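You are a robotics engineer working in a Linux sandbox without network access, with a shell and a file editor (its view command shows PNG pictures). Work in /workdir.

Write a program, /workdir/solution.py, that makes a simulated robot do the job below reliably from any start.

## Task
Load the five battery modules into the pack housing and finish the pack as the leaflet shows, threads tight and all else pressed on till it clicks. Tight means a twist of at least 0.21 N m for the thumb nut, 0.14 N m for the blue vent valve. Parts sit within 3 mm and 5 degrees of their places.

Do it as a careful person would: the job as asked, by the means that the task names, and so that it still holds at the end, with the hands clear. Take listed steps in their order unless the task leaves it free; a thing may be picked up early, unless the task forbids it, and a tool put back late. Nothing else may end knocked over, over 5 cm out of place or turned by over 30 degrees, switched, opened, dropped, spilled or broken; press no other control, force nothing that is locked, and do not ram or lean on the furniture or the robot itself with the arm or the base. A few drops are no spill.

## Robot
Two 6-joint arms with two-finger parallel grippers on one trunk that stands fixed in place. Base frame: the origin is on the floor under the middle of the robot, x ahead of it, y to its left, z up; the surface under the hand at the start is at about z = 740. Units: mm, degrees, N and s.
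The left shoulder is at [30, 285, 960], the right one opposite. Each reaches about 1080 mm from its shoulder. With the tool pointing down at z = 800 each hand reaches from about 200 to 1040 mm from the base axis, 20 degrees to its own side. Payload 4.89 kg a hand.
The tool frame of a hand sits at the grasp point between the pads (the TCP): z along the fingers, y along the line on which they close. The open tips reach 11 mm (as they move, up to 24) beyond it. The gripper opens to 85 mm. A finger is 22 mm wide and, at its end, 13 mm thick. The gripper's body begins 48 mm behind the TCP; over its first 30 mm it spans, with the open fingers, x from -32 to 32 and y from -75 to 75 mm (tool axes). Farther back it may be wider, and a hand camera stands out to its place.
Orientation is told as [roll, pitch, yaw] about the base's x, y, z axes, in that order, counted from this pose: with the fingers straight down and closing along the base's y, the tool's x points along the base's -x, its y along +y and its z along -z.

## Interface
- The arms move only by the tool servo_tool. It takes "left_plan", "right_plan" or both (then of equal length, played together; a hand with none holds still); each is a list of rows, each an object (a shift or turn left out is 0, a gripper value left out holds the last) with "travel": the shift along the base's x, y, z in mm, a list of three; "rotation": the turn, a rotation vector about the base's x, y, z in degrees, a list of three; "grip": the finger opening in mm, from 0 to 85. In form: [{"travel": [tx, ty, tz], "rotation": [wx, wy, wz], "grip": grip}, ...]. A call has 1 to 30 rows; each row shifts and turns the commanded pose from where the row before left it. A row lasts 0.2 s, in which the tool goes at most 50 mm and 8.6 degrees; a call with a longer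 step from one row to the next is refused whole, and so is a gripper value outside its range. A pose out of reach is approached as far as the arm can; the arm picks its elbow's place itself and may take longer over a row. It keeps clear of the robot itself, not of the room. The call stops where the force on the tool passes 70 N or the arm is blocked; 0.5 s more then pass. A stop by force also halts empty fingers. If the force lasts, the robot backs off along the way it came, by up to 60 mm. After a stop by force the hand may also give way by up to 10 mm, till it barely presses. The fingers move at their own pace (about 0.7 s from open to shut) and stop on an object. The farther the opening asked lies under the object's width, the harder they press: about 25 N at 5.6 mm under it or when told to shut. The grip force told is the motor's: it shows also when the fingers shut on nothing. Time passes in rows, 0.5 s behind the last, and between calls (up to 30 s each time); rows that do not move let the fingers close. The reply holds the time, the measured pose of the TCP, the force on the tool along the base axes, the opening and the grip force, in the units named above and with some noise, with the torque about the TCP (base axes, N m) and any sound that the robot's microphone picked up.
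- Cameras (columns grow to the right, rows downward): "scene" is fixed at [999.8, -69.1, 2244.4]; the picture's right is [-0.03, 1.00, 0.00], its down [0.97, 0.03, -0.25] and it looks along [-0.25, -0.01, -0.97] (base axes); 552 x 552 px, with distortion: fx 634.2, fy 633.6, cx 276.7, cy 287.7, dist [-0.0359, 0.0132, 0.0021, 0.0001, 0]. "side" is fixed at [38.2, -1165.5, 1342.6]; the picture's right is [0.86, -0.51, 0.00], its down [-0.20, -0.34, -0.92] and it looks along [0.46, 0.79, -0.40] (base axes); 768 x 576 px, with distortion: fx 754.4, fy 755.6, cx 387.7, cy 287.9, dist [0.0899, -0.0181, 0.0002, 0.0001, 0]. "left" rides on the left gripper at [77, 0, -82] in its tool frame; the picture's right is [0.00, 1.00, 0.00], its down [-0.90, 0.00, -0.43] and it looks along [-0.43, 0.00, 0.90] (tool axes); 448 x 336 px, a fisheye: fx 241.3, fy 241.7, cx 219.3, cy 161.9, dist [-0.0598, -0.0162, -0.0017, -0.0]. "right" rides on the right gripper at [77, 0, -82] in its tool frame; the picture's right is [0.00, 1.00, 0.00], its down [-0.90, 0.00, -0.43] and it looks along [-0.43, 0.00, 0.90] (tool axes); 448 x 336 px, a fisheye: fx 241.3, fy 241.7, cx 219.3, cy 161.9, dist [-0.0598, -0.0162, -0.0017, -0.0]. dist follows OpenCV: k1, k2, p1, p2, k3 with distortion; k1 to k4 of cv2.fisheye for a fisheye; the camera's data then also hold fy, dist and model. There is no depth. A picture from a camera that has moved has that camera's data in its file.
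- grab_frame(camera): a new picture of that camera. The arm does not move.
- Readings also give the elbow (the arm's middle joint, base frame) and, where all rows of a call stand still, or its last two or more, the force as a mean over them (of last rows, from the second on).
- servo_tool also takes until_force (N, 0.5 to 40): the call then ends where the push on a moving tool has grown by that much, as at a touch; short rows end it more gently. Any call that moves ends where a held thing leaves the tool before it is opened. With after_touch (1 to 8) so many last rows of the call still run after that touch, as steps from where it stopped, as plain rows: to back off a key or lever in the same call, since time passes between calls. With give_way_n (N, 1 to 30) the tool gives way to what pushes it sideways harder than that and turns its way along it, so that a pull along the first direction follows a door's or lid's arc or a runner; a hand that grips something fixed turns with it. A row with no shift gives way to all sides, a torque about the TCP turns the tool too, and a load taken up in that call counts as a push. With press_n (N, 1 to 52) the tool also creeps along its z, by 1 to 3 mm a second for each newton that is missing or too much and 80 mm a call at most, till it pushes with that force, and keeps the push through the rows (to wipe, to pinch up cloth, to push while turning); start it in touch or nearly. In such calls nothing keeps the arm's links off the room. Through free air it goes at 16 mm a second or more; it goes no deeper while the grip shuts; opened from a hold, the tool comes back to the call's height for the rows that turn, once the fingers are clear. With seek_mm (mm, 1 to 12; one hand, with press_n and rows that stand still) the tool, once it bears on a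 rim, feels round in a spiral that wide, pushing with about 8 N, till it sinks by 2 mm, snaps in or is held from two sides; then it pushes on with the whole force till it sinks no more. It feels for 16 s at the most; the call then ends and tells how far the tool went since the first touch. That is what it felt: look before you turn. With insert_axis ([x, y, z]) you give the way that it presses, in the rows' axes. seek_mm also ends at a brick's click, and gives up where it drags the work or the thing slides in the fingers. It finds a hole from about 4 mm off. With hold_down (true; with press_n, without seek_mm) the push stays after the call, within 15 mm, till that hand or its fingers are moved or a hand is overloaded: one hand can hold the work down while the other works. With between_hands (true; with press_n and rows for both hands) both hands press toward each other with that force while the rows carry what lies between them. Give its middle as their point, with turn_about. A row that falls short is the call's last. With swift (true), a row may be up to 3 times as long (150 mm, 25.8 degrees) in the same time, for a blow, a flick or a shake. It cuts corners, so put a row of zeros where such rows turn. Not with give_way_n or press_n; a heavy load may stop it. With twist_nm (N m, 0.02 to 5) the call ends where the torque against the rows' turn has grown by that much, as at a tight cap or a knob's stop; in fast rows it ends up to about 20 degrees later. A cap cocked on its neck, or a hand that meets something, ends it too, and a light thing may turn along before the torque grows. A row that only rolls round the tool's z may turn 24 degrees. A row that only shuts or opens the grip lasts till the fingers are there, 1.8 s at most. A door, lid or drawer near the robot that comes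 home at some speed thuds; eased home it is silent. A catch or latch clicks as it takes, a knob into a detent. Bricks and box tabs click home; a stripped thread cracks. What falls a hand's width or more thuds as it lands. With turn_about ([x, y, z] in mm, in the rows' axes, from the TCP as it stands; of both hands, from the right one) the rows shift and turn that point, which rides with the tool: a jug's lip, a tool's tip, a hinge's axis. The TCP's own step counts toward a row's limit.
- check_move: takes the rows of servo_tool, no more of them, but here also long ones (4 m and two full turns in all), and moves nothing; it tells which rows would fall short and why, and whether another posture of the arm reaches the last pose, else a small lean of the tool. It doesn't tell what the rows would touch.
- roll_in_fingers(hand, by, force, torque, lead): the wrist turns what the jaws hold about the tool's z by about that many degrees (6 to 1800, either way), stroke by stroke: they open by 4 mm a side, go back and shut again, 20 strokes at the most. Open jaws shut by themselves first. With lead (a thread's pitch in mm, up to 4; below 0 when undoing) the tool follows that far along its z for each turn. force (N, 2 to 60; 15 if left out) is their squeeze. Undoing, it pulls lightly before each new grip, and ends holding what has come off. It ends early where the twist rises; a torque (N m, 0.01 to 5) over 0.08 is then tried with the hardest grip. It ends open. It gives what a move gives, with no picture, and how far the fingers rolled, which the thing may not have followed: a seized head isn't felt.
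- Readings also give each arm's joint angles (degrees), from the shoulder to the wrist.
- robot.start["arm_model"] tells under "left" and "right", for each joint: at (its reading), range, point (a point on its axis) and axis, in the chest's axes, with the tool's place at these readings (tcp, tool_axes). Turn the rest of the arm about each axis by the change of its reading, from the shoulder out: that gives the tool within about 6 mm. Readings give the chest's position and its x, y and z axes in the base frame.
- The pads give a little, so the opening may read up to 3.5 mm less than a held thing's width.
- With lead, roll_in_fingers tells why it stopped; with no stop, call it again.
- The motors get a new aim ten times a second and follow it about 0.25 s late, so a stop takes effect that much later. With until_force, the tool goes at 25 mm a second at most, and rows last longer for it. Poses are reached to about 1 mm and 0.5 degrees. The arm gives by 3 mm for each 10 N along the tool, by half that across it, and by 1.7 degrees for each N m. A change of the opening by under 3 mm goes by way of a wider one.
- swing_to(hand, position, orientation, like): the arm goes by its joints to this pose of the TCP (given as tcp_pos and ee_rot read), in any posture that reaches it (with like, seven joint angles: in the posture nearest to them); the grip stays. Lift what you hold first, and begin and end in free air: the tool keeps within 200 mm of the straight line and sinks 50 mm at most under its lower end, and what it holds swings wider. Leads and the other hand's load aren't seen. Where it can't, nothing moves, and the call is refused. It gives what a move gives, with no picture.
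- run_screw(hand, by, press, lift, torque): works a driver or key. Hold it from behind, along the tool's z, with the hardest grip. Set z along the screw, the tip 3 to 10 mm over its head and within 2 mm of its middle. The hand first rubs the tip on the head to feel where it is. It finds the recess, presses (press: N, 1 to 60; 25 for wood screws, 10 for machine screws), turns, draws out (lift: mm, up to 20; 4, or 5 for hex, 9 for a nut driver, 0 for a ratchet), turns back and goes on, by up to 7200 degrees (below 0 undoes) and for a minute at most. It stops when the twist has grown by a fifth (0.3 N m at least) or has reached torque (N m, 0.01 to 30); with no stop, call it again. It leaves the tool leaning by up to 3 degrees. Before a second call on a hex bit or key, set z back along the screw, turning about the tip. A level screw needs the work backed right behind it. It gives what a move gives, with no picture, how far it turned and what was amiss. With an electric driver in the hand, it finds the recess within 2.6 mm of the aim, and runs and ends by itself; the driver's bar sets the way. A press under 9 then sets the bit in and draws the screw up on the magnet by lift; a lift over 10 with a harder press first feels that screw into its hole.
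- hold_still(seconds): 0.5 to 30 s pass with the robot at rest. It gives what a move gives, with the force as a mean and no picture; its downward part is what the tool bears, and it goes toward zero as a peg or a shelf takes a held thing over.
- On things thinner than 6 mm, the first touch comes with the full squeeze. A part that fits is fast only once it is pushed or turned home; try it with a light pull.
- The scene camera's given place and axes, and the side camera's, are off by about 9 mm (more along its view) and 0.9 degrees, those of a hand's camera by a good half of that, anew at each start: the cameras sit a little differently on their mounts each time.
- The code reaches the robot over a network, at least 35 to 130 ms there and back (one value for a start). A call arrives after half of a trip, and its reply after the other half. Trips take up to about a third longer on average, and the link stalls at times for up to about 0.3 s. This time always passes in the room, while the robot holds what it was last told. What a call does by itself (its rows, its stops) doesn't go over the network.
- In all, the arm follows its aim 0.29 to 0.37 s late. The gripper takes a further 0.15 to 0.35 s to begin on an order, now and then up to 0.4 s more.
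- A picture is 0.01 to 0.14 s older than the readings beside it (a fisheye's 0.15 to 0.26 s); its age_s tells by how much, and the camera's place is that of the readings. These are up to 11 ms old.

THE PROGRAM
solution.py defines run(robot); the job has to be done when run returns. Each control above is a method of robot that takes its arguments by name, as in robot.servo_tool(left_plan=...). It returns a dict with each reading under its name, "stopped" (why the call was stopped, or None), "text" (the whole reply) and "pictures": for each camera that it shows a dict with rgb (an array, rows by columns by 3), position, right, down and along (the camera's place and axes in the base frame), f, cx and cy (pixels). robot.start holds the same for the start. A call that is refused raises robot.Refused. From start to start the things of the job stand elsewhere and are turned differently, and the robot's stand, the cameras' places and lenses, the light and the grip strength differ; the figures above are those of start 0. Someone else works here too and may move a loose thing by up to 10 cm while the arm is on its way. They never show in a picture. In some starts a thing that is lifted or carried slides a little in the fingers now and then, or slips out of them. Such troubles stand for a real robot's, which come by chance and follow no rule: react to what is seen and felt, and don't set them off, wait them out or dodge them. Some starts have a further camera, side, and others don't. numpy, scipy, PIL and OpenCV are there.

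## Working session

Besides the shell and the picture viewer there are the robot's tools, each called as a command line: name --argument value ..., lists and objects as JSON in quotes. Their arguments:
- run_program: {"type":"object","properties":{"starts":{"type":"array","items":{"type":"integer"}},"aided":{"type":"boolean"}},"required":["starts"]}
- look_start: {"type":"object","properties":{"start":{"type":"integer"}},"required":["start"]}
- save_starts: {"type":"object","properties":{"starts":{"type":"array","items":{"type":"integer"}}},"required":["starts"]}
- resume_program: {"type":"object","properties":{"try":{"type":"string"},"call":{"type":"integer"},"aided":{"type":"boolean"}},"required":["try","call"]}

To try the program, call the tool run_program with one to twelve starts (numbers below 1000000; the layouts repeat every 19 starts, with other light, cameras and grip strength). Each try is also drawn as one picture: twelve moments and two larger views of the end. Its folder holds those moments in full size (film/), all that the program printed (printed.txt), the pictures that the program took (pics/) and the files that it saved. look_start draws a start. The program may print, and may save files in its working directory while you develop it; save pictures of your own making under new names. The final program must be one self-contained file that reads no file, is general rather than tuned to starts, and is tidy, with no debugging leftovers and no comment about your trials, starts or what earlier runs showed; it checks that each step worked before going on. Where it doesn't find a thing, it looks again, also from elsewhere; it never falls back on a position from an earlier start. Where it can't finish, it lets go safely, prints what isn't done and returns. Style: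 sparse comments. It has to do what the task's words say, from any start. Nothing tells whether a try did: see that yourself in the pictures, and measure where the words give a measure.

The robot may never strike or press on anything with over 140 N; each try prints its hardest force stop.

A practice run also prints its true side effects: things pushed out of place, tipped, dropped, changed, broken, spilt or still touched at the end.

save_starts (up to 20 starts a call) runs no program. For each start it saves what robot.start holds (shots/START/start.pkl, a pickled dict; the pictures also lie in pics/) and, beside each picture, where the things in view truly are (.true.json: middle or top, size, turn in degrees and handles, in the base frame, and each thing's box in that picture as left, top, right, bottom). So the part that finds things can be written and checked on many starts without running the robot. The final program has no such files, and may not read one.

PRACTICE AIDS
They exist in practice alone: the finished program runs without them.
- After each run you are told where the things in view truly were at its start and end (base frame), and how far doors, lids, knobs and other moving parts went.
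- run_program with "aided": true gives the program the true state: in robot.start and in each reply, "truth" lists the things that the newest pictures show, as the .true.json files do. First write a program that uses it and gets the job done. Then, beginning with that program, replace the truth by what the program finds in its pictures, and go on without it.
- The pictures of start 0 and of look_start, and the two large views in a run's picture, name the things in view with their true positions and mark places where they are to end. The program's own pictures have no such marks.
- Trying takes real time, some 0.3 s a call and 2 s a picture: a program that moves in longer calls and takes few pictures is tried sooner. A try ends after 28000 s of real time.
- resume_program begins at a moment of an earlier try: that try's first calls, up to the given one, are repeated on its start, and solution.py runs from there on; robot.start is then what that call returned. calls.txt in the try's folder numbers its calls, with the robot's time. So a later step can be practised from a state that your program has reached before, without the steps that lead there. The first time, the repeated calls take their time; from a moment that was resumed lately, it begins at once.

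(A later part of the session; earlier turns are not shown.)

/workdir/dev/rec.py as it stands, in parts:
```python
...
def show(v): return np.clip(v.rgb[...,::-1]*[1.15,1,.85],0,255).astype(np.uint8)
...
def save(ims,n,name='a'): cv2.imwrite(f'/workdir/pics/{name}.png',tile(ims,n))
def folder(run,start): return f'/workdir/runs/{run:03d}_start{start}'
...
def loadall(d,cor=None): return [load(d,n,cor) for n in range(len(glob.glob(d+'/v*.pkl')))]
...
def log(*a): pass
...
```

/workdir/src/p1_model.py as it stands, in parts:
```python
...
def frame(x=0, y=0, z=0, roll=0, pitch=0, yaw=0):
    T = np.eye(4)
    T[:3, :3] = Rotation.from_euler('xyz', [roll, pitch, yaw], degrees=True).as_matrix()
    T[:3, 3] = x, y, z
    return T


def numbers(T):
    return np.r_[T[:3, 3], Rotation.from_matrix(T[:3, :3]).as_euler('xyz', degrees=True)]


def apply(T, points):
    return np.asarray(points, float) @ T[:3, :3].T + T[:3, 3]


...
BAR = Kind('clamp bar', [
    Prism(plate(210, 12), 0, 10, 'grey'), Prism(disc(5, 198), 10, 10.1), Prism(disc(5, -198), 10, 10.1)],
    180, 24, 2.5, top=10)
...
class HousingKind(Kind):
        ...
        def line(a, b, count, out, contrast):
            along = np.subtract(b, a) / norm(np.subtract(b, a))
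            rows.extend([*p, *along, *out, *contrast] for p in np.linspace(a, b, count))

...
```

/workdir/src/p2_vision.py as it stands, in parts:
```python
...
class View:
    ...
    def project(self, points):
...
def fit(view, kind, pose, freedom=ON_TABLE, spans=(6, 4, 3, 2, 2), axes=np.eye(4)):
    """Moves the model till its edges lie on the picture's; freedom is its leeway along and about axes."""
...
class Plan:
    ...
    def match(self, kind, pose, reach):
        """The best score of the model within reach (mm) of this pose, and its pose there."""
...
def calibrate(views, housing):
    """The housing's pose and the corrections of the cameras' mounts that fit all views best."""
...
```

```bash
cd /workdir; for s in 1 2; do awk '/^GRIP thumb/{c++} c==1' runs/015_start$s/log.txt | sed -n 12,75p | cut -c1-150; done
```

```text
   #299 520.3 l 9 535.1 -128.5 857.1 R -0.4 0.2 -90.1 F 1.0 0.8 -0.2 M 0.0 0.01 0.0 g 29.6 41.7 
PROBE thumb nut 0 [0.44, -0.05, -3.4, -0.4, -0.0, 0.1] [0.9, 0.2, -0.2, -0.04, 0.02, -0.01]
   #300 522.1 l 5 535.2 -128.4 851.1 R -0.2 0.2 -90.1 F 2.1 -0.4 -0.2 M -0.03 -0.09 0.01 g 29.6 41.5 
LOWER thumb nut 0.0
   #301 523.6 l 1 534.4 -128.5 850.7 R -0.2 0.2 -90.1 F -1.1 -0.1 0.8 M 0.01 0.02 0.0 g 37.5 0.1 
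   #302 524.6 l 1 534.3 -128.5 850.6 R -0.2 0.2 -90.1 F -0.6 0.4 0.2 M -0.04 -0.01 0.0 g 37.5 0.0 
   #303 528.2 l 14 534.9 -127.8 850.7 R -0.1 0.1 119.2 F -0.2 0.9 -1.2 M 0.01 0.01 0.01 g 37.5 0.1 
   #304 529.6 l 1 534.9 -127.8 850.8 R -0.1 0.1 119.2 F 0.3 1.1 0.6 M 0.03 0.02 -0.01 g 29.6 41.7 
   #305 533.6 l 16 534.7 -127.8 849.6 R 0.0 0.2 163.6 F 3.5 -2.9 1.8 M -0.01 -0.07 0.05 g 29.6 41.4 
   #306 535.5 l 1 534.7 -127.9 849.6 R 0.0 0.2 163.4 F -0.3 0.1 0.0 M 0.02 0.01 0.03 g 37.7 0.1 
   #307 536.5 l 1 534.7 -127.9 849.6 R 0.0 0.2 163.4 F -0.5 -0.4 -0.3 M 0.03 0.0 -0.03 g 37.7 0.0 
   #308 541.1 l 19 534.7 -127.4 848.2 R -0.3 -0.1 119.9 F -0.5 0.3 0.5 M -0.01 0.02 -0.01 g 37.7 0.1 
   #309 542.7 l 1 534.6 -127.4 848.3 R -0.2 -0.1 119.9 F 0.2 -0.7 -0.2 M 0.01 0.0 0.0 g 29.6 41.2 
   #310 546.7 l 16 534.1 -127.7 847.5 R -0.1 0.0 163.5 F 0.7 -2.4 0.0 M -0.02 -0.06 0.03 g 29.6 41.9 
   #311 548.1 l 1 534.1 -126.8 847.1 R -0.1 0.0 163.4 F -0.4 0.5 0.5 M -0.03 -0.01 -0.01 g 37.9 0.0 
   #312 549.1 l 1 534.0 -126.9 847.1 R -0.1 0.0 163.4 F 0.3 0.0 0.1 M -0.01 0.01 0.04 g 37.9 0.0 
   #313 553.7 l 19 534.9 -127.5 847.1 R -0.3 0.0 119.7 F 0.3 0.1 -0.5 M 0.03 -0.01 0.03 g 37.9 0.1 
   #314 555.1 l 1 534.8 -127.6 847.2 R -0.2 0.0 119.7 F -1.3 -1.0 -0.1 M -0.01 -0.01 -0.01 g 29.7 41.8 
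   #315 559.1 l 16 534.5 -127.8 846.1 R -0.1 -0.1 163.4 F -0.9 1.0 -0.3 M -0.01 0.01 0.02 g 29.7 41.6 
   #316 560.6 l 1 534.5 -127.8 846.1 R -0.1 -0.1 163.3 F -0.2 0.5 -0.6 M 0.01 -0.01 -0.02 g 38.1 0.1 
   #317 561.6 l 1 534.5 -127.8 846.1 R -0.1 -0.1 163.3 F 0.2 0.6 0.3 M 0.04 -0.02 0.0 g 38.1 0.1 
   #318 566.2 l 19 534.6 -127.3 845.8 R -0.1 0.0 119.7 F 1.2 0.1 0.4 M 0.03 0.0 -0.01 g 38.1 0.1 
   #319 567.8 l 1 534.6 -127.3 845.8 R -0.1 0.0 119.7 F -0.6 0.3 -0.1 M 0.01 -0.03 -0.02 g 29.5 42.3 
   #320 571.8 l 16 534.7 -127.8 844.7 R -0.2 0.1 163.7 F -0.5 -3.1 1.5 M 0.03 -0.03 0.05 g 29.1 42.2 
   #321 573.7 l 1 534.6 -126.8 843.8 R -0.2 0.1 163.6 F 1.0 0.0 -0.4 M 0.0 0.01 0.02 g 38.5 0.1 
   #322 574.7 l 1 534.6 -126.8 843.8 R -0.2 0.1 163.6 F -0.8 0.8 -0.7 M 0.01 0.02 0.03 g 38.5 0.1 
   #323 579.3 l 19 534.6 -127.5 844.2 R -0.1 0.0 119.5 F -0.3 0.4 -0.3 M -0.03 -0.02 0.04 g 38.5 0.1 
   #324 580.7 l 1 534.7 -127.5 844.3 R -0.1 0.0 119.5 F 1.0 -0.3 0.4 M -0.03 0.02 0.03 g 30.0 41.3 
   #325 584.7 l 16 534.5 -128.0 843.2 R -0.1 -0.2 163.9 F -1.0 0.6 0.2 M -0.01 -0.02 0.01 g 30.0 41.9 
   #326 586.3 l 1 534.5 -128.0 843.3 R -0.1 -0.2 163.9 F 0.2 -1.0 -0.4 M 0.05 0.03 -0.03 g 37.7 0.0 
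   #327 587.3 l 1 534.5 -128.0 843.3 R -0.1 -0.2 163.9 F 0.8 -0.1 -0.1 M 0.0 0.0 -0.01 g 37.7 0.1 
   #328 591.9 l 19 534.4 -127.5 842.7 R -0.3 0.0 119.4 F -0.4 -0.9 0.3 M -0.01 -0.03 0.01 g 37.7 0.0 
   #329 593.7 l 1 534.5 -127.4 842.8 R -0.3 0.0 119.4 F 1.3 -0.6 -0.5 M 0.02 -0.01 0.04 g 29.5 41.8 
   #330 597.7 l 16 534.2 -127.8 842.0 R -0.3 -0.2 163.4 F -2.5 -2.6 2.8 M 0.0 0.0 0.04 g 29.5 42.6 
   #331 599.6 l 1 534.2 -127.8 842.0 R -0.3 -0.2 163.1 F -0.8 0.0 0.2 M 0.01 0.0 0.02 g 38.2 0.1 
   #332 600.6 l 1 534.2 -127.8 842.0 R -0.3 -0.2 163.1 F -0.2 0.0 -0.1 M 0.02 0.01 0.0 g 38.2 0.1 
   #333 605.2 l 19 534.9 -128.2 840.5 R -0.1 -0.2 119.7 F 0.1 0.1 -0.1 M -0.04 0.01 0.01 g 38.2 0.1 
   #334 606.8 l 1 535.0 -128.1 840.6 R -0.2 -0.2 119.6 F 1.2 1.0 0.2 M 0.01 -0.01 0.02 g 29.8 42.1 
   #335 610.8 l 16 535.0 -128.2 839.5 R -0.2 -0.2 163.7 F -0.1 -0.2 -0.9 M 0.0 -0.03 0.02 g 29.8 41.8 
   #336 612.2 l 1 535.0 -128.1 840.5 R -0.2 -0.2 163.6 F -1.0 0.3 0.6 M -0.01 -0.03 0.01 g 38.0 0.0 
   #337 613.2 l 1 535.0 -128.1 840.4 R -0.2 -0.2 163.6 F 0.4 0.2 -0.2 M 0.02 -0.03 0.01 g 38.0 0.1 
   #338 617.8 l 19 534.4 -127.6 840.8 R -0.1 -0.1 119.7 F 0.2 -0.7 -0.4 M 0.01 -0.01 -0.03 g 38.0 0.1 
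   #339 619.4 l 1 534.6 -127.4 840.9 R -0.2 -0.1 119.7 F 1.4 1.0 0.1 M 0.03 0.0 -0.01 g 29.1 41.6 
   #340 624.0 l 16 534.6 -128.1 839.9 R -0.1 -0.1 -155.2 F -0.5 -0.1 0.8 M -0.01 -0.02 -0.08 g 29.1 41.7 stopped in row 16 (left hand): the torque gre
   #341 625.8 l 5 534.6 -128.1 839.9 R -0.1 -0.1 -157.0 F -0.6 2.0 1.2 M -0.03 0.0 0.03 g 29.1 41.2 
   #342 627.6 l 5 534.6 -128.1 839.9 R -0.1 -0.1 -160.0 F -1.1 0.0 0.5 M 0.01 0.04 0.08 g 28.9 41.9 
   #343 629.4 l 5 534.6 -128.1 839.9 R -0.1 -0.1 -162.9 F -0.8 -0.1 0.1 M 0.03 0.03 0.06 g 28.9 41.6 
   #344 631.2 l 5 534.6 -128.1 839.9 R -0.1 -0.1 -165.7 F -1.3 0.9 0.0 M -0.05 0.0 0.11 g 28.9 42.0 
   #345 633.0 l 5 534.6 -128.0 839.9 R -0.1 -0.1 -168.9 F -0.2 0.6 0.4 M 0.09 0.01 0.18 g 28.9 41.8 
   #346 634.8 l 5 534.6 -128.0 839.9 R -0.1 -0.1 -171.7 F 1.1 -0.2 0.7 M -0.02 -0.01 0.16 g 28.9 41.7 
   #347 636.7 l 5 534.6 -128.0 839.9 R -0.1 -0.1 -174.6 F 1.8 -0.9 -0.4 M -0.03 0.0 0.17 g 28.9 42.2 
   #348 638.5 l 5 534.7 -128.0 839.8 R -0.1 -0.1 -177.7 F 0.3 -0.3 -0.1 M 0.02 0.01 0.16 g 28.9 42.0 
   #349 640.3 l 5 534.7 -128.0 839.8 R -0.1 -0.1 179.4 F 0.2 -0.4 -0.6 M 0.04 -0.08 0.19 g 28.9 41.7 
   #350 641.7 l 1 534.6 -128.0 839.9 R -0.1 -0.1 178.9 F -0.2 0.1 -0.3 M -0.01 0.01 -0.02 g 38.2 0.0 
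   #351 642.7 l 1 534.6 -128.0 839.9 R -0.1 -0.1 178.9 F 0.0 -0.6 0.1 M -0.03 0.04 -0.02 g 38.2 0.1 
   #352 647.4 l 19 534.4 -128.0 840.0 R 0.1 -0.1 119.3 F -0.1 -0.3 0.5 M 0.0 -0.03 -0.02 g 38.2 0.0 
   #353 649.0 l 1 535.0 -127.7 840.1 R 0.0 -0.1 119.4 F 2.5 0.9 -0.3 M 0.02 -0.02 0.02 g 29.2 41.3 
   #354 650.8 l 5 535.0 -127.7 840.1 R 0.0 -0.2 116.9 F 0.0 1.1 0.1 M -0.02 0.04 0.24 g 29.2 42.1 
   #355 652.6 l 5 535.0 -127.8 840.1 R 0.0 -0.2 114.3 F -1.1 2.5 -0.4 M 0.01 0.0 0.24 g 29.2 41.8 
   #356 654.4 l 5 535.0 -127.8 840.1 R 0.0 0.0 111.0 F 0.3 0.3 0.5 M 0.05 0.03 0.29 g 29.2 41.7 
   #357 656.2 l 5 535.1 -127.8 840.1 R 0.0 0.0 108.0 F 0.1 0.1 0.5 M 0.02 -0.01 0.27 g 29.2 42.1 
   #358 658.0 l 5 535.1 -127.8 840.1 R 0.1 -0.1 105.2 F -0.4 -0.3 0.3 M 0.03 -0.02 0.3 g 29.2 42.1 
TIGHT thumb nut [0.26, 0.26, 0.31, 0.29, 0.32] -3.4
   #359 659.0 l 1 535.1 -127.8 840.1 R 0.0 -0.1 105.0 F 0.7 -0.4 0.1 M -0.07 0.19 0.23 g 29.2 41.8 
   #267 452.1 l 9 535.2 -228.8 856.7 R -0.2 0.1 -90.1 F 0.2 0.9 0.0 M 0.0 -0.01 0.02 g 30.2 19.7 
PROBE thumb nut 0 [0.22, -0.48, -3.1, -0.2, -0.1, 0.01] [-0.1, 1.3, 1.1, 0.0, -0.02, 0.02]
   #268 453.8 l 5 535.1 -228.1 850.2 R -0.2 0.2 -90.1 F 0.1 2.1 -0.8 M 0.03 0.03 0.01 g 30.2 19.4 
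LOWER thumb nut -0.2
   #269 455.1 l 1 535.2 -229.2 850.3 R -0.2 0.2 -90.1 F -0.2 1.0 0.2 M 0.02 0.01 -0.01 g 38.4 0.0 
   #270 456.1 l 1 535.3 -228.2 849.6 R -0.2 0.2 -90.1 F 0.0 0.1 -0.5 M 0.03 0.02 0.03 g 38.4 0.1 
   #271 459.6 l 14 535.2 -228.2 850.1 R 0.0 0.1 113.9 F -0.5 -0.6 -0.2 M 0.03 0.01 -0.04 g 38.4 0.2 
   #272 461.0 l 1 535.4 -228.1 850.1 R 0.0 0.1 113.9 F 0.9 0.8 1.0 M 0.02 0.0 0.0 g 29.9 20.0 
   #273 464.9 l 16 535.5 -227.8 848.8 R 0.0 0.3 157.7 F 1.4 -0.3 1.7 M 0.02 -0.03 0.08 g 29.9 20.0 
   #274 466.2 l 1 534.4 -228.0 848.1 R 0.0 0.3 158.0 F -0.3 -0.3 0.3 M 0.0 0.01 0.01 g 37.9 0.1 
   #275 467.2 l 1 534.4 -228.0 848.2 R 0.0 0.3 158.0 F 0.1 0.4 -0.2 M -0.03 -0.03 0.0 g 37.9 0.0 
   #276 471.7 l 19 535.3 -228.7 848.5 R 0.0 0.0 113.6 F -0.4 0.3 -0.7 M -0.03 -0.02 0.01 g 37.9 0.1 
   #277 473.3 l 1 535.5 -228.6 848.5 R 0.0 0.0 113.6 F 0.7 -0.2 0.0 M 0.05 0.0 -0.02 g 29.8 19.7 
   #278 477.2 l 16 535.9 -228.4 847.3 R -0.1 0.1 157.8 F 2.3 2.5 2.1 M 0.03 0.02 -0.04 g 29.8 19.9 
   #279 478.5 l 1 534.9 -229.1 846.9 R -0.1 0.0 157.9 F 0.5 0.4 0.2 M 0.05 -0.04 -0.01 g 38.1 0.2 
   #280 479.4 l 1 535.0 -229.1 847.0 R -0.1 0.0 157.9 F -0.1 0.1 0.2 M -0.02 0.03 0.02 g 38.1 0.1 
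   #281 484.0 l 19 535.5 -228.3 846.8 R -0.2 0.0 113.6 F -0.4 0.3 -0.1 M -0.01 0.01 0.04 g 38.1 0.1 
   #282 485.5 l 1 535.3 -228.4 846.8 R -0.2 0.1 113.6 F -1.1 -0.4 0.1 M -0.02 0.07 0.03 g 30.0 19.7 
   #283 489.5 l 16 535.4 -228.1 845.9 R -0.2 -0.1 157.6 F -0.1 -0.2 3.1 M 0.03 0.0 0.02 g 29.8 19.8 
   #284 490.8 l 1 535.6 -228.2 844.9 R -0.2 -0.1 158.0 F -0.7 0.0 -0.5 M 0.04 0.01 -0.02 g 37.9 0.1 
   #285 491.7 l 1 535.6 -228.2 845.0 R -0.2 -0.1 158.0 F 0.9 0.7 0.1 M -0.03 0.0 -0.01 g 37.9 0.1 
   #286 496.2 l 19 534.7 -227.8 844.3 R 0.1 -0.2 113.8 F 0.1 -0.1 -0.3 M 0.0 -0.02 -0.03 g 38.2 0.0 
   #287 497.6 l 1 535.0 -227.7 844.3 R 0.1 -0.2 113.8 F 0.6 0.6 0.6 M 0.01 -0.03 0.05 g 29.4 20.1 
   #288 501.5 l 16 535.1 -227.7 843.3 R 0.1 0.0 157.9 F 0.0 1.0 0.4 M 0.0 0.01 0.02 g 29.4 19.7 
   #289 502.9 l 1 535.1 -227.7 843.3 R 0.1 0.0 157.8 F 0.5 1.1 0.5 M 0.04 -0.03 -0.03 g 38.0 0.0 
   #290 503.8 l 1 535.1 -227.7 843.2 R 0.1 0.0 157.8 F 0.4 -0.3 -0.1 M 0.01 -0.02 -0.01 g 38.0 0.1 
   #291 508.3 l 19 535.0 -228.6 843.3 R 0.1 -0.1 113.6 F 0.5 0.8 -0.3 M 0.01 -0.06 -0.02 g 38.0 0.1 
   #292 509.6 l 1 535.4 -228.4 843.3 R 0.1 -0.1 113.6 F 1.8 0.7 0.8 M 0.02 -0.08 0.01 g 30.1 19.9 
   #293 513.6 l 16 535.7 -228.0 842.1 R 0.0 0.3 158.1 F 2.2 0.4 -0.5 M -0.01 -0.02 0.01 g 30.1 19.8 
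   #294 514.9 l 1 534.8 -227.9 842.0 R 0.2 -0.1 157.9 F -0.4 -0.1 0.2 M 0.03 0.02 0.0 g 38.6 0.1 
   #295 515.9 l 1 534.8 -227.9 842.0 R 0.2 -0.1 157.9 F 0.0 -0.4 0.1 M 0.0 0.01 -0.01 g 38.6 0.1 
   #296 520.4 l 19 535.5 -227.7 842.2 R 0.1 -0.1 113.9 F 0.1 0.2 -0.8 M -0.03 -0.02 0.02 g 38.6 0.1 
   #297 521.7 l 1 535.1 -227.8 842.2 R 0.1 -0.1 113.9 F 0.5 -0.6 -0.1 M -0.02 0.11 0.02 g 29.4 20.1 
   #298 525.6 l 16 535.1 -227.9 841.0 R 0.1 -0.1 157.9 F -0.4 3.5 3.3 M -0.02 -0.02 0.04 g 29.4 20.3 
   #299 528.1 l 1 535.1 -227.9 841.0 R 0.1 -0.1 157.8 F -0.6 0.4 -0.6 M 0.03 -0.01 0.03 g 37.8 0.0 
   #300 529.0 l 1 535.1 -227.9 841.0 R 0.1 -0.1 157.8 F 0.5 0.1 0.7 M 0.0 -0.04 0.04 g 37.8 0.0 
   #301 533.5 l 19 535.2 -228.3 840.1 R 0.0 -0.1 114.1 F 0.1 -0.8 -0.6 M -0.01 -0.01 0.02 g 37.8 0.1 
   #302 534.9 l 1 535.2 -228.2 840.9 R 0.0 -0.1 114.1 F 0.2 -0.5 1.0 M 0.02 0.02 -0.01 g 29.9 19.8 
   #303 538.8 l 16 535.5 -227.9 839.8 R 0.0 0.2 157.7 F 2.0 0.3 -0.6 M -0.01 -0.03 0.07 g 29.9 19.9 
   #304 540.1 l 1 534.6 -228.3 840.3 R 0.0 0.2 157.6 F 0.1 0.6 -0.3 M -0.01 0.0 0.0 g 38.4 0.0 
   #305 541.1 l 1 534.6 -228.2 840.3 R 0.0 0.2 157.6 F -0.2 0.0 0.0 M -0.01 0.02 -0.02 g 38.4 0.0 
   #306 545.9 l 19 534.4 -228.1 840.0 R 0.1 -0.1 113.8 F 0.3 1.0 0.2 M 0.0 0.0 0.02 g 38.4 0.0 
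   #307 547.2 l 1 535.0 -227.9 840.1 R 0.0 -0.1 113.9 F 2.8 1.0 0.4 M 0.03 -0.08 -0.02 g 28.7 20.1 
   #308 550.8 l 16 534.8 -227.8 839.7 R 0.0 -0.1 -72.4 F 0.4 -0.2 -0.5 M 0.02 -0.05 -0.02 g 28.7 20.0 stopped in row 12 (left hand): the torque grew b
   #309 552.5 l 5 534.8 -227.8 839.7 R 0.0 0.0 -73.7 F -0.3 0.0 0.6 M -0.04 0.17 0.04 g 28.7 19.8 
   #310 554.2 l 5 534.8 -227.8 839.6 R 0.0 0.0 -76.5 F -0.9 0.4 1.5 M -0.08 0.13 0.05 g 28.7 19.5 
   #311 556.0 l 5 534.8 -227.8 839.6 R 0.0 0.0 -79.7 F -2.0 1.4 0.8 M -0.09 0.11 0.07 g 28.7 20.0 
   #312 557.7 l 5 534.8 -227.8 839.6 R 0.0 -0.1 -82.8 F -0.6 -0.2 -0.7 M 0.04 -0.16 0.05 g 28.7 20.1 
   #313 559.4 l 5 534.8 -227.8 839.6 R 0.0 -0.1 -85.9 F -0.2 -1.2 0.5 M 0.04 -0.14 -0.03 g 28.7 19.8 
   #314 561.2 l 5 534.8 -227.8 839.6 R 0.1 -0.1 -88.6 F 2.0 1.9 -0.1 M 0.0 0.09 0.04 g 28.7 19.8 
   #315 563.4 l 6 534.9 -227.7 839.3 R 0.1 -0.1 -156.5 F -1.1 0.0 0.0 M -0.02 -0.02 -0.04 g 29.7 19.9 stopped in row 5 (left hand): the torque grew by
   #316 565.1 l 5 534.9 -227.7 839.3 R 0.1 -0.1 -158.5 F 0.9 0.2 0.3 M -0.03 0.01 0.04 g 29.7 19.9 
   #317 566.2 l 3 534.8 -227.8 839.4 R 0.1 -0.1 -167.3 F -0.6 0.0 0.5 M 0.0 0.01 -0.05 g 29.7 19.5 stopped in row 3 (left hand): the torque grew by th
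   #318 567.9 l 5 534.8 -227.7 839.4 R 0.1 -0.1 -169.4 F 0.1 1.0 0.1 M -0.01 -0.01 0.06 g 29.7 20.0 
   #319 569.0 l 2 534.7 -227.8 839.3 R 0.0 -0.1 171.1 F -2.3 1.2 -0.1 M 0.1 0.0 -0.05 g 30.0 19.7 stopped in row 2 (left hand): the torque grew by the
   #320 570.9 l 1 534.8 -227.8 839.4 R 0.0 -0.1 172.4 F 0.1 0.2 -0.1 M -0.01 -0.01 -0.01 g 38.1 0.1 
   #321 571.8 l 1 534.8 -227.8 839.4 R 0.0 -0.1 172.4 F 0.4 0.3 0.2 M 0.03 0.01 0.0 g 38.1 0.0 
   #322 576.3 l 19 536.0 -227.9 839.5 R 0.1 0.0 113.8 F 0.0 0.7 -0.2 M -0.02 0.01 0.03 g 38.1 0.1 
   #323 577.7 l 1 535.1 -228.1 839.7 R 0.2 0.0 113.7 F -2.7 -0.7 0.2 M -0.04 0.02 -0.02 g 30.0 20.0 
   #324 579.6 l 5 535.1 -228.1 839.7 R 0.2 -0.1 110.8 F -4.7 -0.9 -0.3 M -0.05 0.0 0.02 g 30.0 19.9 
   #325 581.3 l 5 535.0 -228.2 839.7 R 0.2 -0.1 107.8 F 0.1 0.2 0.3 M -0.01 0.01 0.08 g 30.0 19.9 
   #326 583.0 l 5 535.0 -228.2 839.7 R 0.2 -0.1 104.7 F -0.4 0.1 0.2 M -0.01 0.02 0.0 g 30.0 19.7 
   #327 584.8 l 5 535.0 -228.2 839.7 R 0.2 -0.1 102.2 F 0.1 -1.3 -0.5 M -0.01 0.01 0.13 g 30.0 19.9 
   #328 586.5 l 5 535.0 -228.5 839.6 R 0.1 0.0 99.1 F -1.3 1.2 3.2 M 0.03 0.05 0.16 g 30.0 19.6 
```

```bash
cd /workdir; awk '/^GRIP thumb/{c++} c==2' runs/015_start2/log.txt | sed -n 20,62p | cut -c1-165; grep -n -B8 -A6 'held thing left' runs/015_start2/log.txt | cut -c1-200 | head -40
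```

```text
   #370 653.4 l 8 535.1 168.1 858.7 R 0.2 0.1 75.2 F -0.1 0.5 3.3 M 0.07 -0.01 -0.01 g 29.9 19.8 
PROBE thumb nut -0.9 [0.1, 0.11, -2.2, 0.2, -0.0, 0.01] [-0.8, -0.2, 4.2, 0.09, -0.06, -0.02]
   #371 655.1 l 5 535.5 167.6 856.3 R 0.1 0.1 75.2 F 0.0 0.7 11.1 M 0.05 0.02 -0.02 g 29.9 19.3 
LOWER thumb nut 4.8
   #372 656.5 l 3 535.5 167.6 856.3 R 0.0 0.1 75.2 F -0.2 1.4 11.4 M 0.02 0.02 -0.03 g 29.9 19.4 
LOWER thumb nut 4.8
   #373 657.8 l 3 535.5 167.5 856.3 R 0.0 0.1 75.2 F 0.6 1.0 11.3 M 0.04 0.02 0.0 g 29.9 20.6 
LOWER thumb nut 4.8
   #374 660.7 l 1 535.3 167.4 858.7 R 0.1 0.1 75.2 F 0.8 -0.1 0.7 M -0.02 0.0 -0.02 g 38.6 0.0 
   #375 661.6 l 1 535.5 168.6 850.8 R 0.1 0.1 75.2 F 0.2 0.0 0.5 M 0.03 0.02 -0.02 g 38.6 0.1 
   #376 663.8 l 7 536.5 168.3 850.8 R 0.1 0.1 144.8 F -0.5 -0.2 0.2 M -0.02 0.01 0.01 g 38.6 0.0 
   #377 665.1 l 1 536.5 168.2 851.1 R 0.1 0.1 144.8 F -0.5 -0.4 1.0 M 0.01 -0.04 0.0 g 29.6 19.8 
   #378 669.0 l 16 535.8 168.6 850.0 R 0.2 -0.1 -171.4 F -1.6 0.3 5.5 M 0.03 0.04 0.04 g 29.6 19.7 
   #379 670.8 l 1 535.7 168.5 850.2 R 0.0 -0.1 -171.4 F -0.5 -1.0 -0.2 M 0.0 -0.03 0.02 g 37.5 0.0 
   #380 671.7 l 1 535.8 168.5 850.2 R 0.0 -0.1 -171.4 F -0.6 -1.0 1.0 M 0.01 -0.03 0.0 g 37.5 0.1 
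   #381 676.3 l 19 536.3 168.6 848.7 R 0.3 -0.1 144.3 F 0.5 0.1 -0.4 M -0.02 -0.05 0.0 g 37.5 0.0 
   #382 677.6 l 1 536.0 168.3 849.2 R 0.3 -0.1 144.9 F -0.1 -1.0 0.1 M 0.03 -0.04 0.01 g 29.4 19.4 
   #383 681.5 l 16 535.4 168.4 847.4 R 0.0 -0.1 -171.8 F 0.8 0.1 1.6 M -0.02 0.0 0.02 g 29.4 19.5 
   #384 682.9 l 1 535.4 168.4 847.2 R 0.0 -0.1 -171.8 F -0.4 -0.3 0.8 M -0.03 0.02 0.0 g 38.1 0.3 
   #385 683.8 l 1 535.4 168.4 847.2 R 0.0 -0.1 -171.8 F 0.6 0.1 -0.4 M -0.03 0.03 -0.04 g 38.1 0.3 
   #386 688.3 l 19 536.7 168.6 847.8 R 0.1 -0.1 144.6 F -0.8 0.3 0.0 M 0.01 -0.01 0.01 g 38.1 0.1 
   #387 689.6 l 1 536.4 168.1 848.5 R 0.2 -0.1 144.6 F -1.6 -1.7 1.3 M -0.04 -0.01 0.0 g 29.4 19.9 
   #388 694.0 l 16 535.9 168.8 846.9 R 0.0 -0.1 -171.2 F 0.8 0.9 2.7 M -0.06 -0.06 0.03 g 29.4 20.1 
   #389 695.3 l 1 534.9 168.3 846.4 R 0.1 -0.1 -171.3 F -0.9 0.3 2.7 M -0.02 0.02 -0.01 g 37.9 0.1 
   #390 696.4 l 1 535.2 168.3 846.1 R 0.1 -0.1 -171.3 F 0.5 -0.2 1.8 M -0.03 0.0 0.0 g 37.9 0.2 
   #391 699.1 l 19 517.0 167.0 847.6 R 0.1 3.3 6.5 F 0.5 1.6 7.1 M -0.13 -0.36 0.1 g 40.6 0.1 stopped in row 11 (left hand): the force on the tool passed its limit a
TROUBLE stopped in row 11 (left hand): the force on the tool passed its limit at 84 N (the readings are from after the stop); the commanded pose is now the measured 
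   #392 701.0 l 2 515.1 166.0 847.1 R -0.3 3.2 5.5 F 1.3 -1.8 8.0 M -0.22 -0.07 0.02 g 39.9 2.1 
   #393 702.1 r 2 290.5 -539.8 1058.9 R 0.0 -0.2 0.0 F -0.4 -0.5 -0.1 M -0.01 -0.03 0.02 g 0.2 16.3 
   #394 703.2 l 1 514.2 166.6 861.8 R 0.3 3.3 5.2 F 0.2 0.3 0.1 M 0.02 -0.01 0.01 g 38.9 0.1 
   #395 706.5 l 11 287.3 538.9 1056.1 R 0.2 0.0 -1.2 F -0.2 0.6 0.3 M -0.01 0.01 -0.01 g 38.9 0.1 
   #396 707.6 l 2 287.2 539.3 1056.1 R 0.2 0.0 -1.2 F -0.4 0.4 -0.7 M 0.0 0.02 -0.02 g 38.9 0.2 
   #397 view 41 scene
   #398 712.6 l 8 518.3 300.0 944.4 R 0.2 0.2 -1.1 F 0.1 0.0 -0.4 M 0.04 -0.02 0.01 g 85.0 0.0 
   #399 714.7 l 2 518.1 299.1 944.6 R 0.2 0.2 -1.2 F -0.6 -0.3 0.6 M 0.03 -0.01 -0.02 g 85.0 0.1 
   #400 view 42 left
   #401 717.1 l 6 517.5 532.2 946.0 R 0.0 0.2 -1.2 F 0.2 0.0 -0.5 M -0.01 0.04 -0.04 g 85.0 0.1 
   #402 718.3 l 2 517.7 532.0 946.1 R 0.2 0.2 -1.2 F 0.3 -0.1 1.0 M 0.0 -0.01 -0.01 g 85.0 0.2 
   #403 view 43 left
   #404 721.6 l 6 778.2 511.5 947.1 R 0.2 0.2 -1.1 F 0.2 -0.3 0.3 M 0.01 0.0 -0.02 g 85.0 0.0 
   #405 722.8 l 2 778.2 511.2 946.7 R 0.2 0.2 -1.2 F 0.7 0.0 -0.5 M -0.01 -0.04 -0.01 g 85.0 0.0 
   #406 view 44 left
   #407 725.1 l 5 776.7 300.8 946.2 R 0.4 0.2 -1.2 F 0.1 -1.2 -0.6 M 0.03 0.0 -0.01 g 85.0 0.1 
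54-   #54 107.6 r 1 596.1 -345.4 785.7 R 0.0 0.0 93.7 F 0.7 -0.4 0.9 M -0.18 0.0 -0.05 g 51.8 19.6 
55-   #55 108.7 r 2 596.1 -345.4 785.7 R 0.0 0.0 93.7 F 1.1 0.3 1.1 M -0.19 -0.05 -0.01 g 51.8 20.1 
56-   #56 109.8 r 2 596.1 -345.4 785.7 R 0.0 0.0 93.7 F -0.3 -0.3 1.6 M -0.1 0.0 -0.08 g 51.8 19.6 
57-   #57 view 16 right
58-GRIP module [-18.64, 0.0, -45.42, 0.0, 0.0, 180.0] seen [0.31, 0.22, -0.19, 0.01, 0.42, -359.92] 1.0 0.56
59-   #58 111.8 r 4 596.3 -346.1 883.8 R 0.1 -0.2 93.7 F -0.2 -0.4 -4.8 M 0.09 0.03 0.0 g 51.8 19.6 
60-   #59 112.7 r 1 589.0 -343.2 883.9 R 0.0 -0.2 93.7 F 0.1 -1.0 -5.0 M 0.1 0.01 -0.01 g 51.8 19.8 
61-   #60 114.5 r 5 586.7 -340.8 815.1 R 0.0 0.0 93.7 F -0.3 0.5 -0.6 M -0.01 0.02 -0.01 g 40.2 0.0 
62:   #61 115.2 r 16 586.5 -340.7 814.9 R 0.1 0.0 93.7 F -0.2 0.1 0.6 M -0.01 -0.01 -0.01 g 40.2 0.0 stopped in row 2 (right hand): the held thing left the tool; the commanded pose is now the measured
63:TROUBLE stopped in row 2 (right hand): the held thing left the tool; the commanded pose is now the measured one
64-   #62 116.4 l 2 290.3 541.3 1060.8 R 0.1 0.0 -0.1 F -0.4 0.4 -0.4 M -0.03 0.0 -0.01 g 85.5 0.1 
65-   #63 117.5 r 2 586.6 -340.8 815.0 R 0.1 0.0 93.7 F -0.6 0.0 0.3 M -0.02 -0.01 0.0 g 40.2 0.0 
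66-   #64 119.2 r 2 585.8 -340.8 863.9 R 0.0 0.0 93.7 F 0.1 0.2 -0.1 M 0.01 -0.02 -0.04 g 40.2 0.0 
67-   #65 122.3 r 12 290.8 -538.6 1058.3 R 0.1 -0.4 0.2 F 0.6 1.1 0.2 M -0.01 -0.01 -0.01 g 40.2 0.0 
68-   #66 125.1 l 10 486.8 331.8 863.8 R 0.3 0.1 72.1 F 0.2 -0.5 -0.2 M 0.05 0.02 0.04 g 85.5 0.1 
69-   #67 126.2 l 2 486.8 332.1 863.8 R 0.1 0.2 72.1 F 0.4 -0.2 -0.1 M 0.04 0.02 0.0 g 85.5 0.1 
```

```bash
cd /workdir; sed -n 303,308p runs/015_start1/calls.txt | cut -c1-600; ls runs/015_start1 | head -20; grep -n 'l 2[0-9] \|r 2[0-9] ' runs/015_start1/log.txt | cut -c1-90 | head
```

```text
303 528.2 s servo_tool
304 529.6 s servo_tool
305 533.6 s servo_tool
306 535.5 s servo_tool
307 536.5 s servo_tool
308 541.1 s servo_tool
calls.txt
film
film.png
log.txt
pics
printed.txt
solution.py
v000.pkl
v001.pkl
v002.pkl
v003.pkl
v004.pkl
v005.pkl
v006.pkl
v007.pkl
v008.pkl
v009.pkl
v010.pkl
v011.pkl
v012.pkl
26:   #26 44.2 l 22 287.6 539.3 1062.0 R 0.0 -0.3 -0.1 F -0.3 0.6 -0.1 M -0.01 -0.01 -0.03
152:   #140 256.7 r 23 290.8 -539.7 1059.1 R -0.1 0.1 0.1 F -0.5 -0.8 -0.3 M -0.01 -0.01 -
259:   #233 413.3 l 20 515.0 215.4 884.8 R -0.1 -0.1 0.1 F -0.7 -0.1 -4.5 M -0.02 0.12 0.0
320:   #285 500.7 l 20 773.8 142.9 771.4 R 0.1 0.2 -90.1 F 0.2 -0.6 0.7 M -0.02 0.01 0.0 g
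412:   #371 682.8 l 20 774.3 198.9 771.0 R -0.2 0.0 105.3 F 0.1 -0.9 -0.4 M -0.01 -0.01 0.
461:   #409 743.0 l 27 528.1 338.8 871.1 R 0.1 -0.1 -104.8 F -0.3 0.5 -1.2 M -0.01 0.03 0.
473:   #421 765.8 l 20 527.4 337.7 771.2 R 0.1 0.0 -104.8 F -0.4 -0.9 0.0 M 0.02 -0.01 0.0
534:   #471 842.5 l 20 529.2 341.2 770.0 R -0.4 -0.2 -104.9 F -0.4 -0.4 -0.7 M 0.0 0.02 -0
595:   #521 919.3 l 20 528.5 338.6 770.3 R -0.1 0.2 -104.9 F 0.4 0.0 0.3 M -0.05 0.01 0.03
656:   #571 995.6 l 20 529.5 340.4 771.1 R -0.1 0.3 -104.9 F 0.1 -0.1 -0.3 M 0.01 -0.02 0.
```

```bash
cd /workdir; cat > solution.py <<'E'
import numpy as np
def run(robot):
    def go(row,n=30,rep=1):
        a=robot.servo_tool(right_plan=[{}]*3)
        for _ in range(rep): robot.servo_tool(right_plan=[row]*n)
        b=robot.servo_tool(right_plan=[{}]*3)
        print(row,n*rep,np.round(np.subtract(b['right_tcp_pos'],a['right_tcp_pos']),1),np.round(np.subtract(b['right_ee_rot'],a['right_ee_rot']),1))
    go({'travel':[.04,.14,-.06]},rep=4)
    go({'travel':[-.26,1.04,.149]},rep=2)
    go({'rotation':[.04,0,0]},rep=3)
    go({'rotation':[0,.14,0]},rep=2)
    go({'rotation':[0,0,.26]},rep=3)
    go({'rotation':[0,0,.014]},rep=6)
E
```

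```text
(no output)
```

run_program --starts '[0]'

```text
start 0: the program ran to its end; ended at 149 s after 32 calls; force stops 0; side effects: none; picture: runs/016_start0/film.png
truly, at the start (base frame, mm): small battery module middle [608.0, 323.0, 766.0], turned 19.0 degrees; small battery module middle [941.0, 261.0, 766.0], turned 90.0 degrees; small battery module middle [714.0, 360.0, 766.0], turned -163.0 degrees; small battery module middle [529.0, -403.0, 766.0], turned 3.0 degrees; small battery module middle [681.0, -380.0, 766.0], turned -175.0 degrees; black clamp bar middle [757.0, -3.0, 757.0], turned -89.0 degrees; thumb nut middle [837.0, 191.0, 749.0], turned 87.0 degrees; thumb nut middle [864.0, -280.0, 749.0], turned 38.0 degrees; orange busbar link middle [595.0, -512.0, 750.0], turned 4.0 degrees; orange busbar link middle [774.0, -323.0, 750.0], turned 90.0 degrees; orange busbar link middle [942.0, -354.0, 750.0], turned 105.0 degrees; orange busbar link middle [883.0, -381.0, 750.0], turned 101.0 degrees; red pole cover middle [797.0, 241.0, 751.0], turned 113.0 degrees; black pole cover middle [608.0, -286.0, 751.0], turned -19.0 degrees; yellow coolant cap middle [702.0, 257.0, 751.0], turned 168.0 degrees; yellow coolant cap middle [813.0, 50.0, 751.0], turned 19.0 degrees
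truly, at the end (base frame, mm): small battery module middle [608.0, 323.0, 766.0], turned 19.0 degrees; small battery module middle [941.0, 261.0, 766.0], turned 90.0 degrees; small battery module middle [714.0, 360.0, 766.0], turned -163.0 degrees; small battery module middle [529.0, -403.0, 766.0], turned 3.0 degrees; small battery module middle [681.0, -380.0, 766.0], turned -175.0 degrees; black clamp bar middle [757.0, -3.0, 757.0], turned -89.0 degrees; thumb nut middle [837.0, 191.0, 749.0], turned 87.0 degrees; thumb nut middle [864.0, -280.0, 749.0], turned 38.0 degrees; orange busbar link middle [595.0, -512.0, 750.0], turned 4.0 degrees; orange busbar link middle [774.0, -323.0, 750.0], turned 90.0 degrees; orange busbar link middle [942.0, -354.0, 750.0], turned 105.0 degrees; orange busbar link middle [883.0, -381.0, 750.0], turned 101.0 degrees; red pole cover middle [797.0, 241.0, 751.0], turned 113.0 degrees; black pole cover middle [608.0, -286.0, 751.0], turned -19.0 degrees; yellow coolant cap middle [702.0, 257.0, 751.0], turned 168.0 degrees; yellow coolant cap middle [813.0, 50.0, 751.0], turned 19.0 degrees
{'travel': [0.04, 0.14, -0.06]} 120 [  0.2  11.9 -11.7] [0. 0. 0.]
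{'travel': [-0.26, 1.04, 0.149]} 60 [-17.4  60.3   5.5] [0. 0. 0.]
{'rotation': [0.04, 0, 0]} 90 [-1.1  0.5  0.1] [3.5 0.1 0. ]
{'rotation': [0, 0.14, 0]} 60 [-0.1 -0.9  1.2] [0.3 8.1 0. ]
{'rotation': [0, 0, 0.26]} 90 [ 0.7  0.7 -0.6] [-0.2  0.1 23.5]
{'rotation': [0, 0, 0.014]} 180 [-0.5 -1.6 -0.2] [-0.1  0.   1.5]
```

```bash
cd /workdir/dev; cat > t11.py <<'E'
from rec import *
import re
for st in (1,2):
    rows={'l':[],'r':[]}
    for l in open(folder(15,st)+'/log.txt'):
        m=re.match(r'\s+#\d+ \S+ (\w) (\d+) .* F (\S+) (\S+) (\S+) M (\S+) (\S+) (\S+) g (\S+) (\S+)',l)
        if m and float(m[9])>80: rows[m[1]].append([float(x) for x in m.groups()[2:8]]+[int(m[2])])
    for k,v in rows.items():
        v=np.array(v); print(st,k,len(v),(v[:,:6].mean(0)*100).round(1),(v[:,:6].std(0)*100).round(1),(v[v[:,6]==2,:6].std(0)*100).round(1))
d=folder(15,1); V=loadall(d)
for i,v in enumerate(V):
    if v.hand is not None and i>28 and i<42: print(i,numbers(v.hand).round())
save([show(V[i]) for i in (32,34,35,36)],2)
E
python t11.py
```

```text
1 l 59 [ 9.3  2.2 -0.7  0.1  0.2  0.1] [52.  51.8 48.7  2.1  2.1  2.2] [37.8 53.3 47.7  2.   1.6  2.3]
1 r 27 [ 5.6 -4.1  6.3 -0.3 -0.6  0.3] [43.1 45.9 46.9  1.8  2.2  2.1] [53.4 44.4 57.9  1.7  2.2  2.3]
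2 l 134 [-1.  -3.4  1.3 -0.1  0.1 -0.1] [43.3 50.4 55.5  2.4  2.1  2.2] [44.  45.3 56.   2.1  1.8  2.1]
2 r 116 [ 2.6  9.4 -8.8 -0.3 -0.1 -0. ] [52.9 48.1 48.3  2.5  2.3  2. ] [38.9 47.6 47.4  2.2  1.9  2.1]
29 [630. 379. 785.  -0.  -0. -93.]
30 [533. 143. 885.  -0.  -1.  -0.]
31 [728. 384. 864.   0.   0.  97.]
32 [728. 386. 785.   0.   0.  98.]
33 [709. 353. 864.   0.  -0. 157.]
34 [710. 353. 785.   0.   0. 157.]
35 [515. 215. 885.  -0.  -0.   0.]
36 [683.  78. 894.   0.   0.   2.]
37 [714.  80. 780.  -0.   0. -88.]
38 [534.  70. 868.  -0.   0. -90.]
39 [772. 142. 864.   0.   0. -90.]
40 [774. 143. 772.   0.   0. -90.]
41 [ 536. -129.  872.    0.    0.  -90.]
```

View /workdir/pics/a.png

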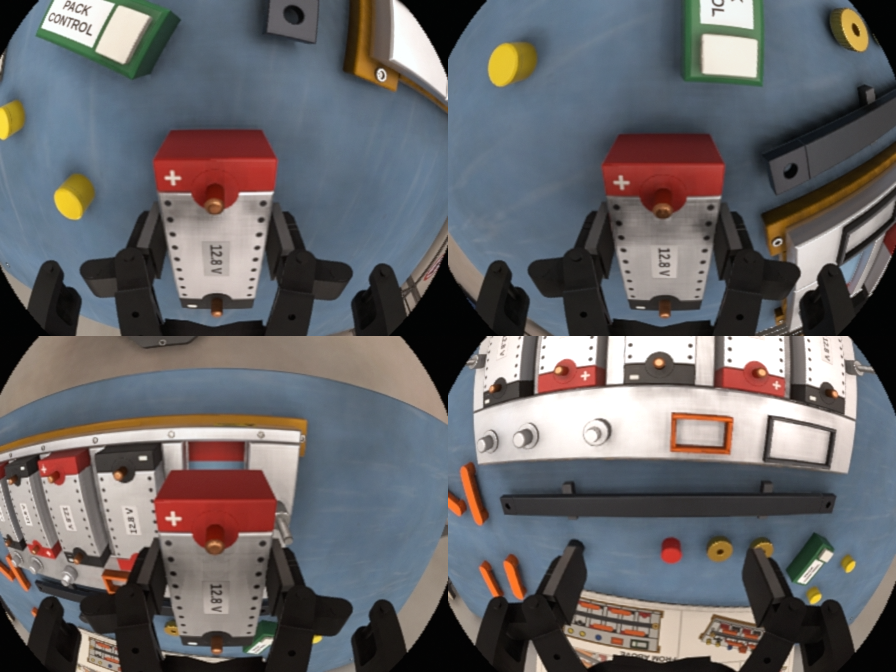

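```bash
cd /workdir/dev; cat > t11.py <<'E'
from rec import *
d=folder(15,1); V=loadall(d)
H,cor,q=calibrate(V[:15],frame(535,70,740)); print(numbers(H))
V=loadall(d,cor)
bar=fit(V[36],BAR,frame(714,80,752,yaw=92)).pose; print(numbers(bar))
def ortho(v,z):
    g=np.mgrid[-60:60:.25,-150:150:.25]; P=apply(bar@frame(z=z-12),np.stack([g[1],g[0],0*g[0]],-1))
    im=cv2.remap(show(v),v.project(P).astype(np.float32),None,cv2.INTER_CUBIC)
    for x in range(-150,150,10): cv2.line(im,((x+150)*4,0),((x+150)*4,6+8*(x%50==0)),(0,255,0))
    for y in range(-60,60,10): cv2.line(im,(0,(y+60)*4),(6+8*(y%50==0),(y+60)*4),(0,255,0))
    return im
save([ortho(V[39],12),ortho(V[36],12)],1)
E
python t11.py
```

```text
[534.99  70.06 740.15   0.     0.    -0.1 ]
[714.11  79.84 752.     0.     0.    92.06]
```

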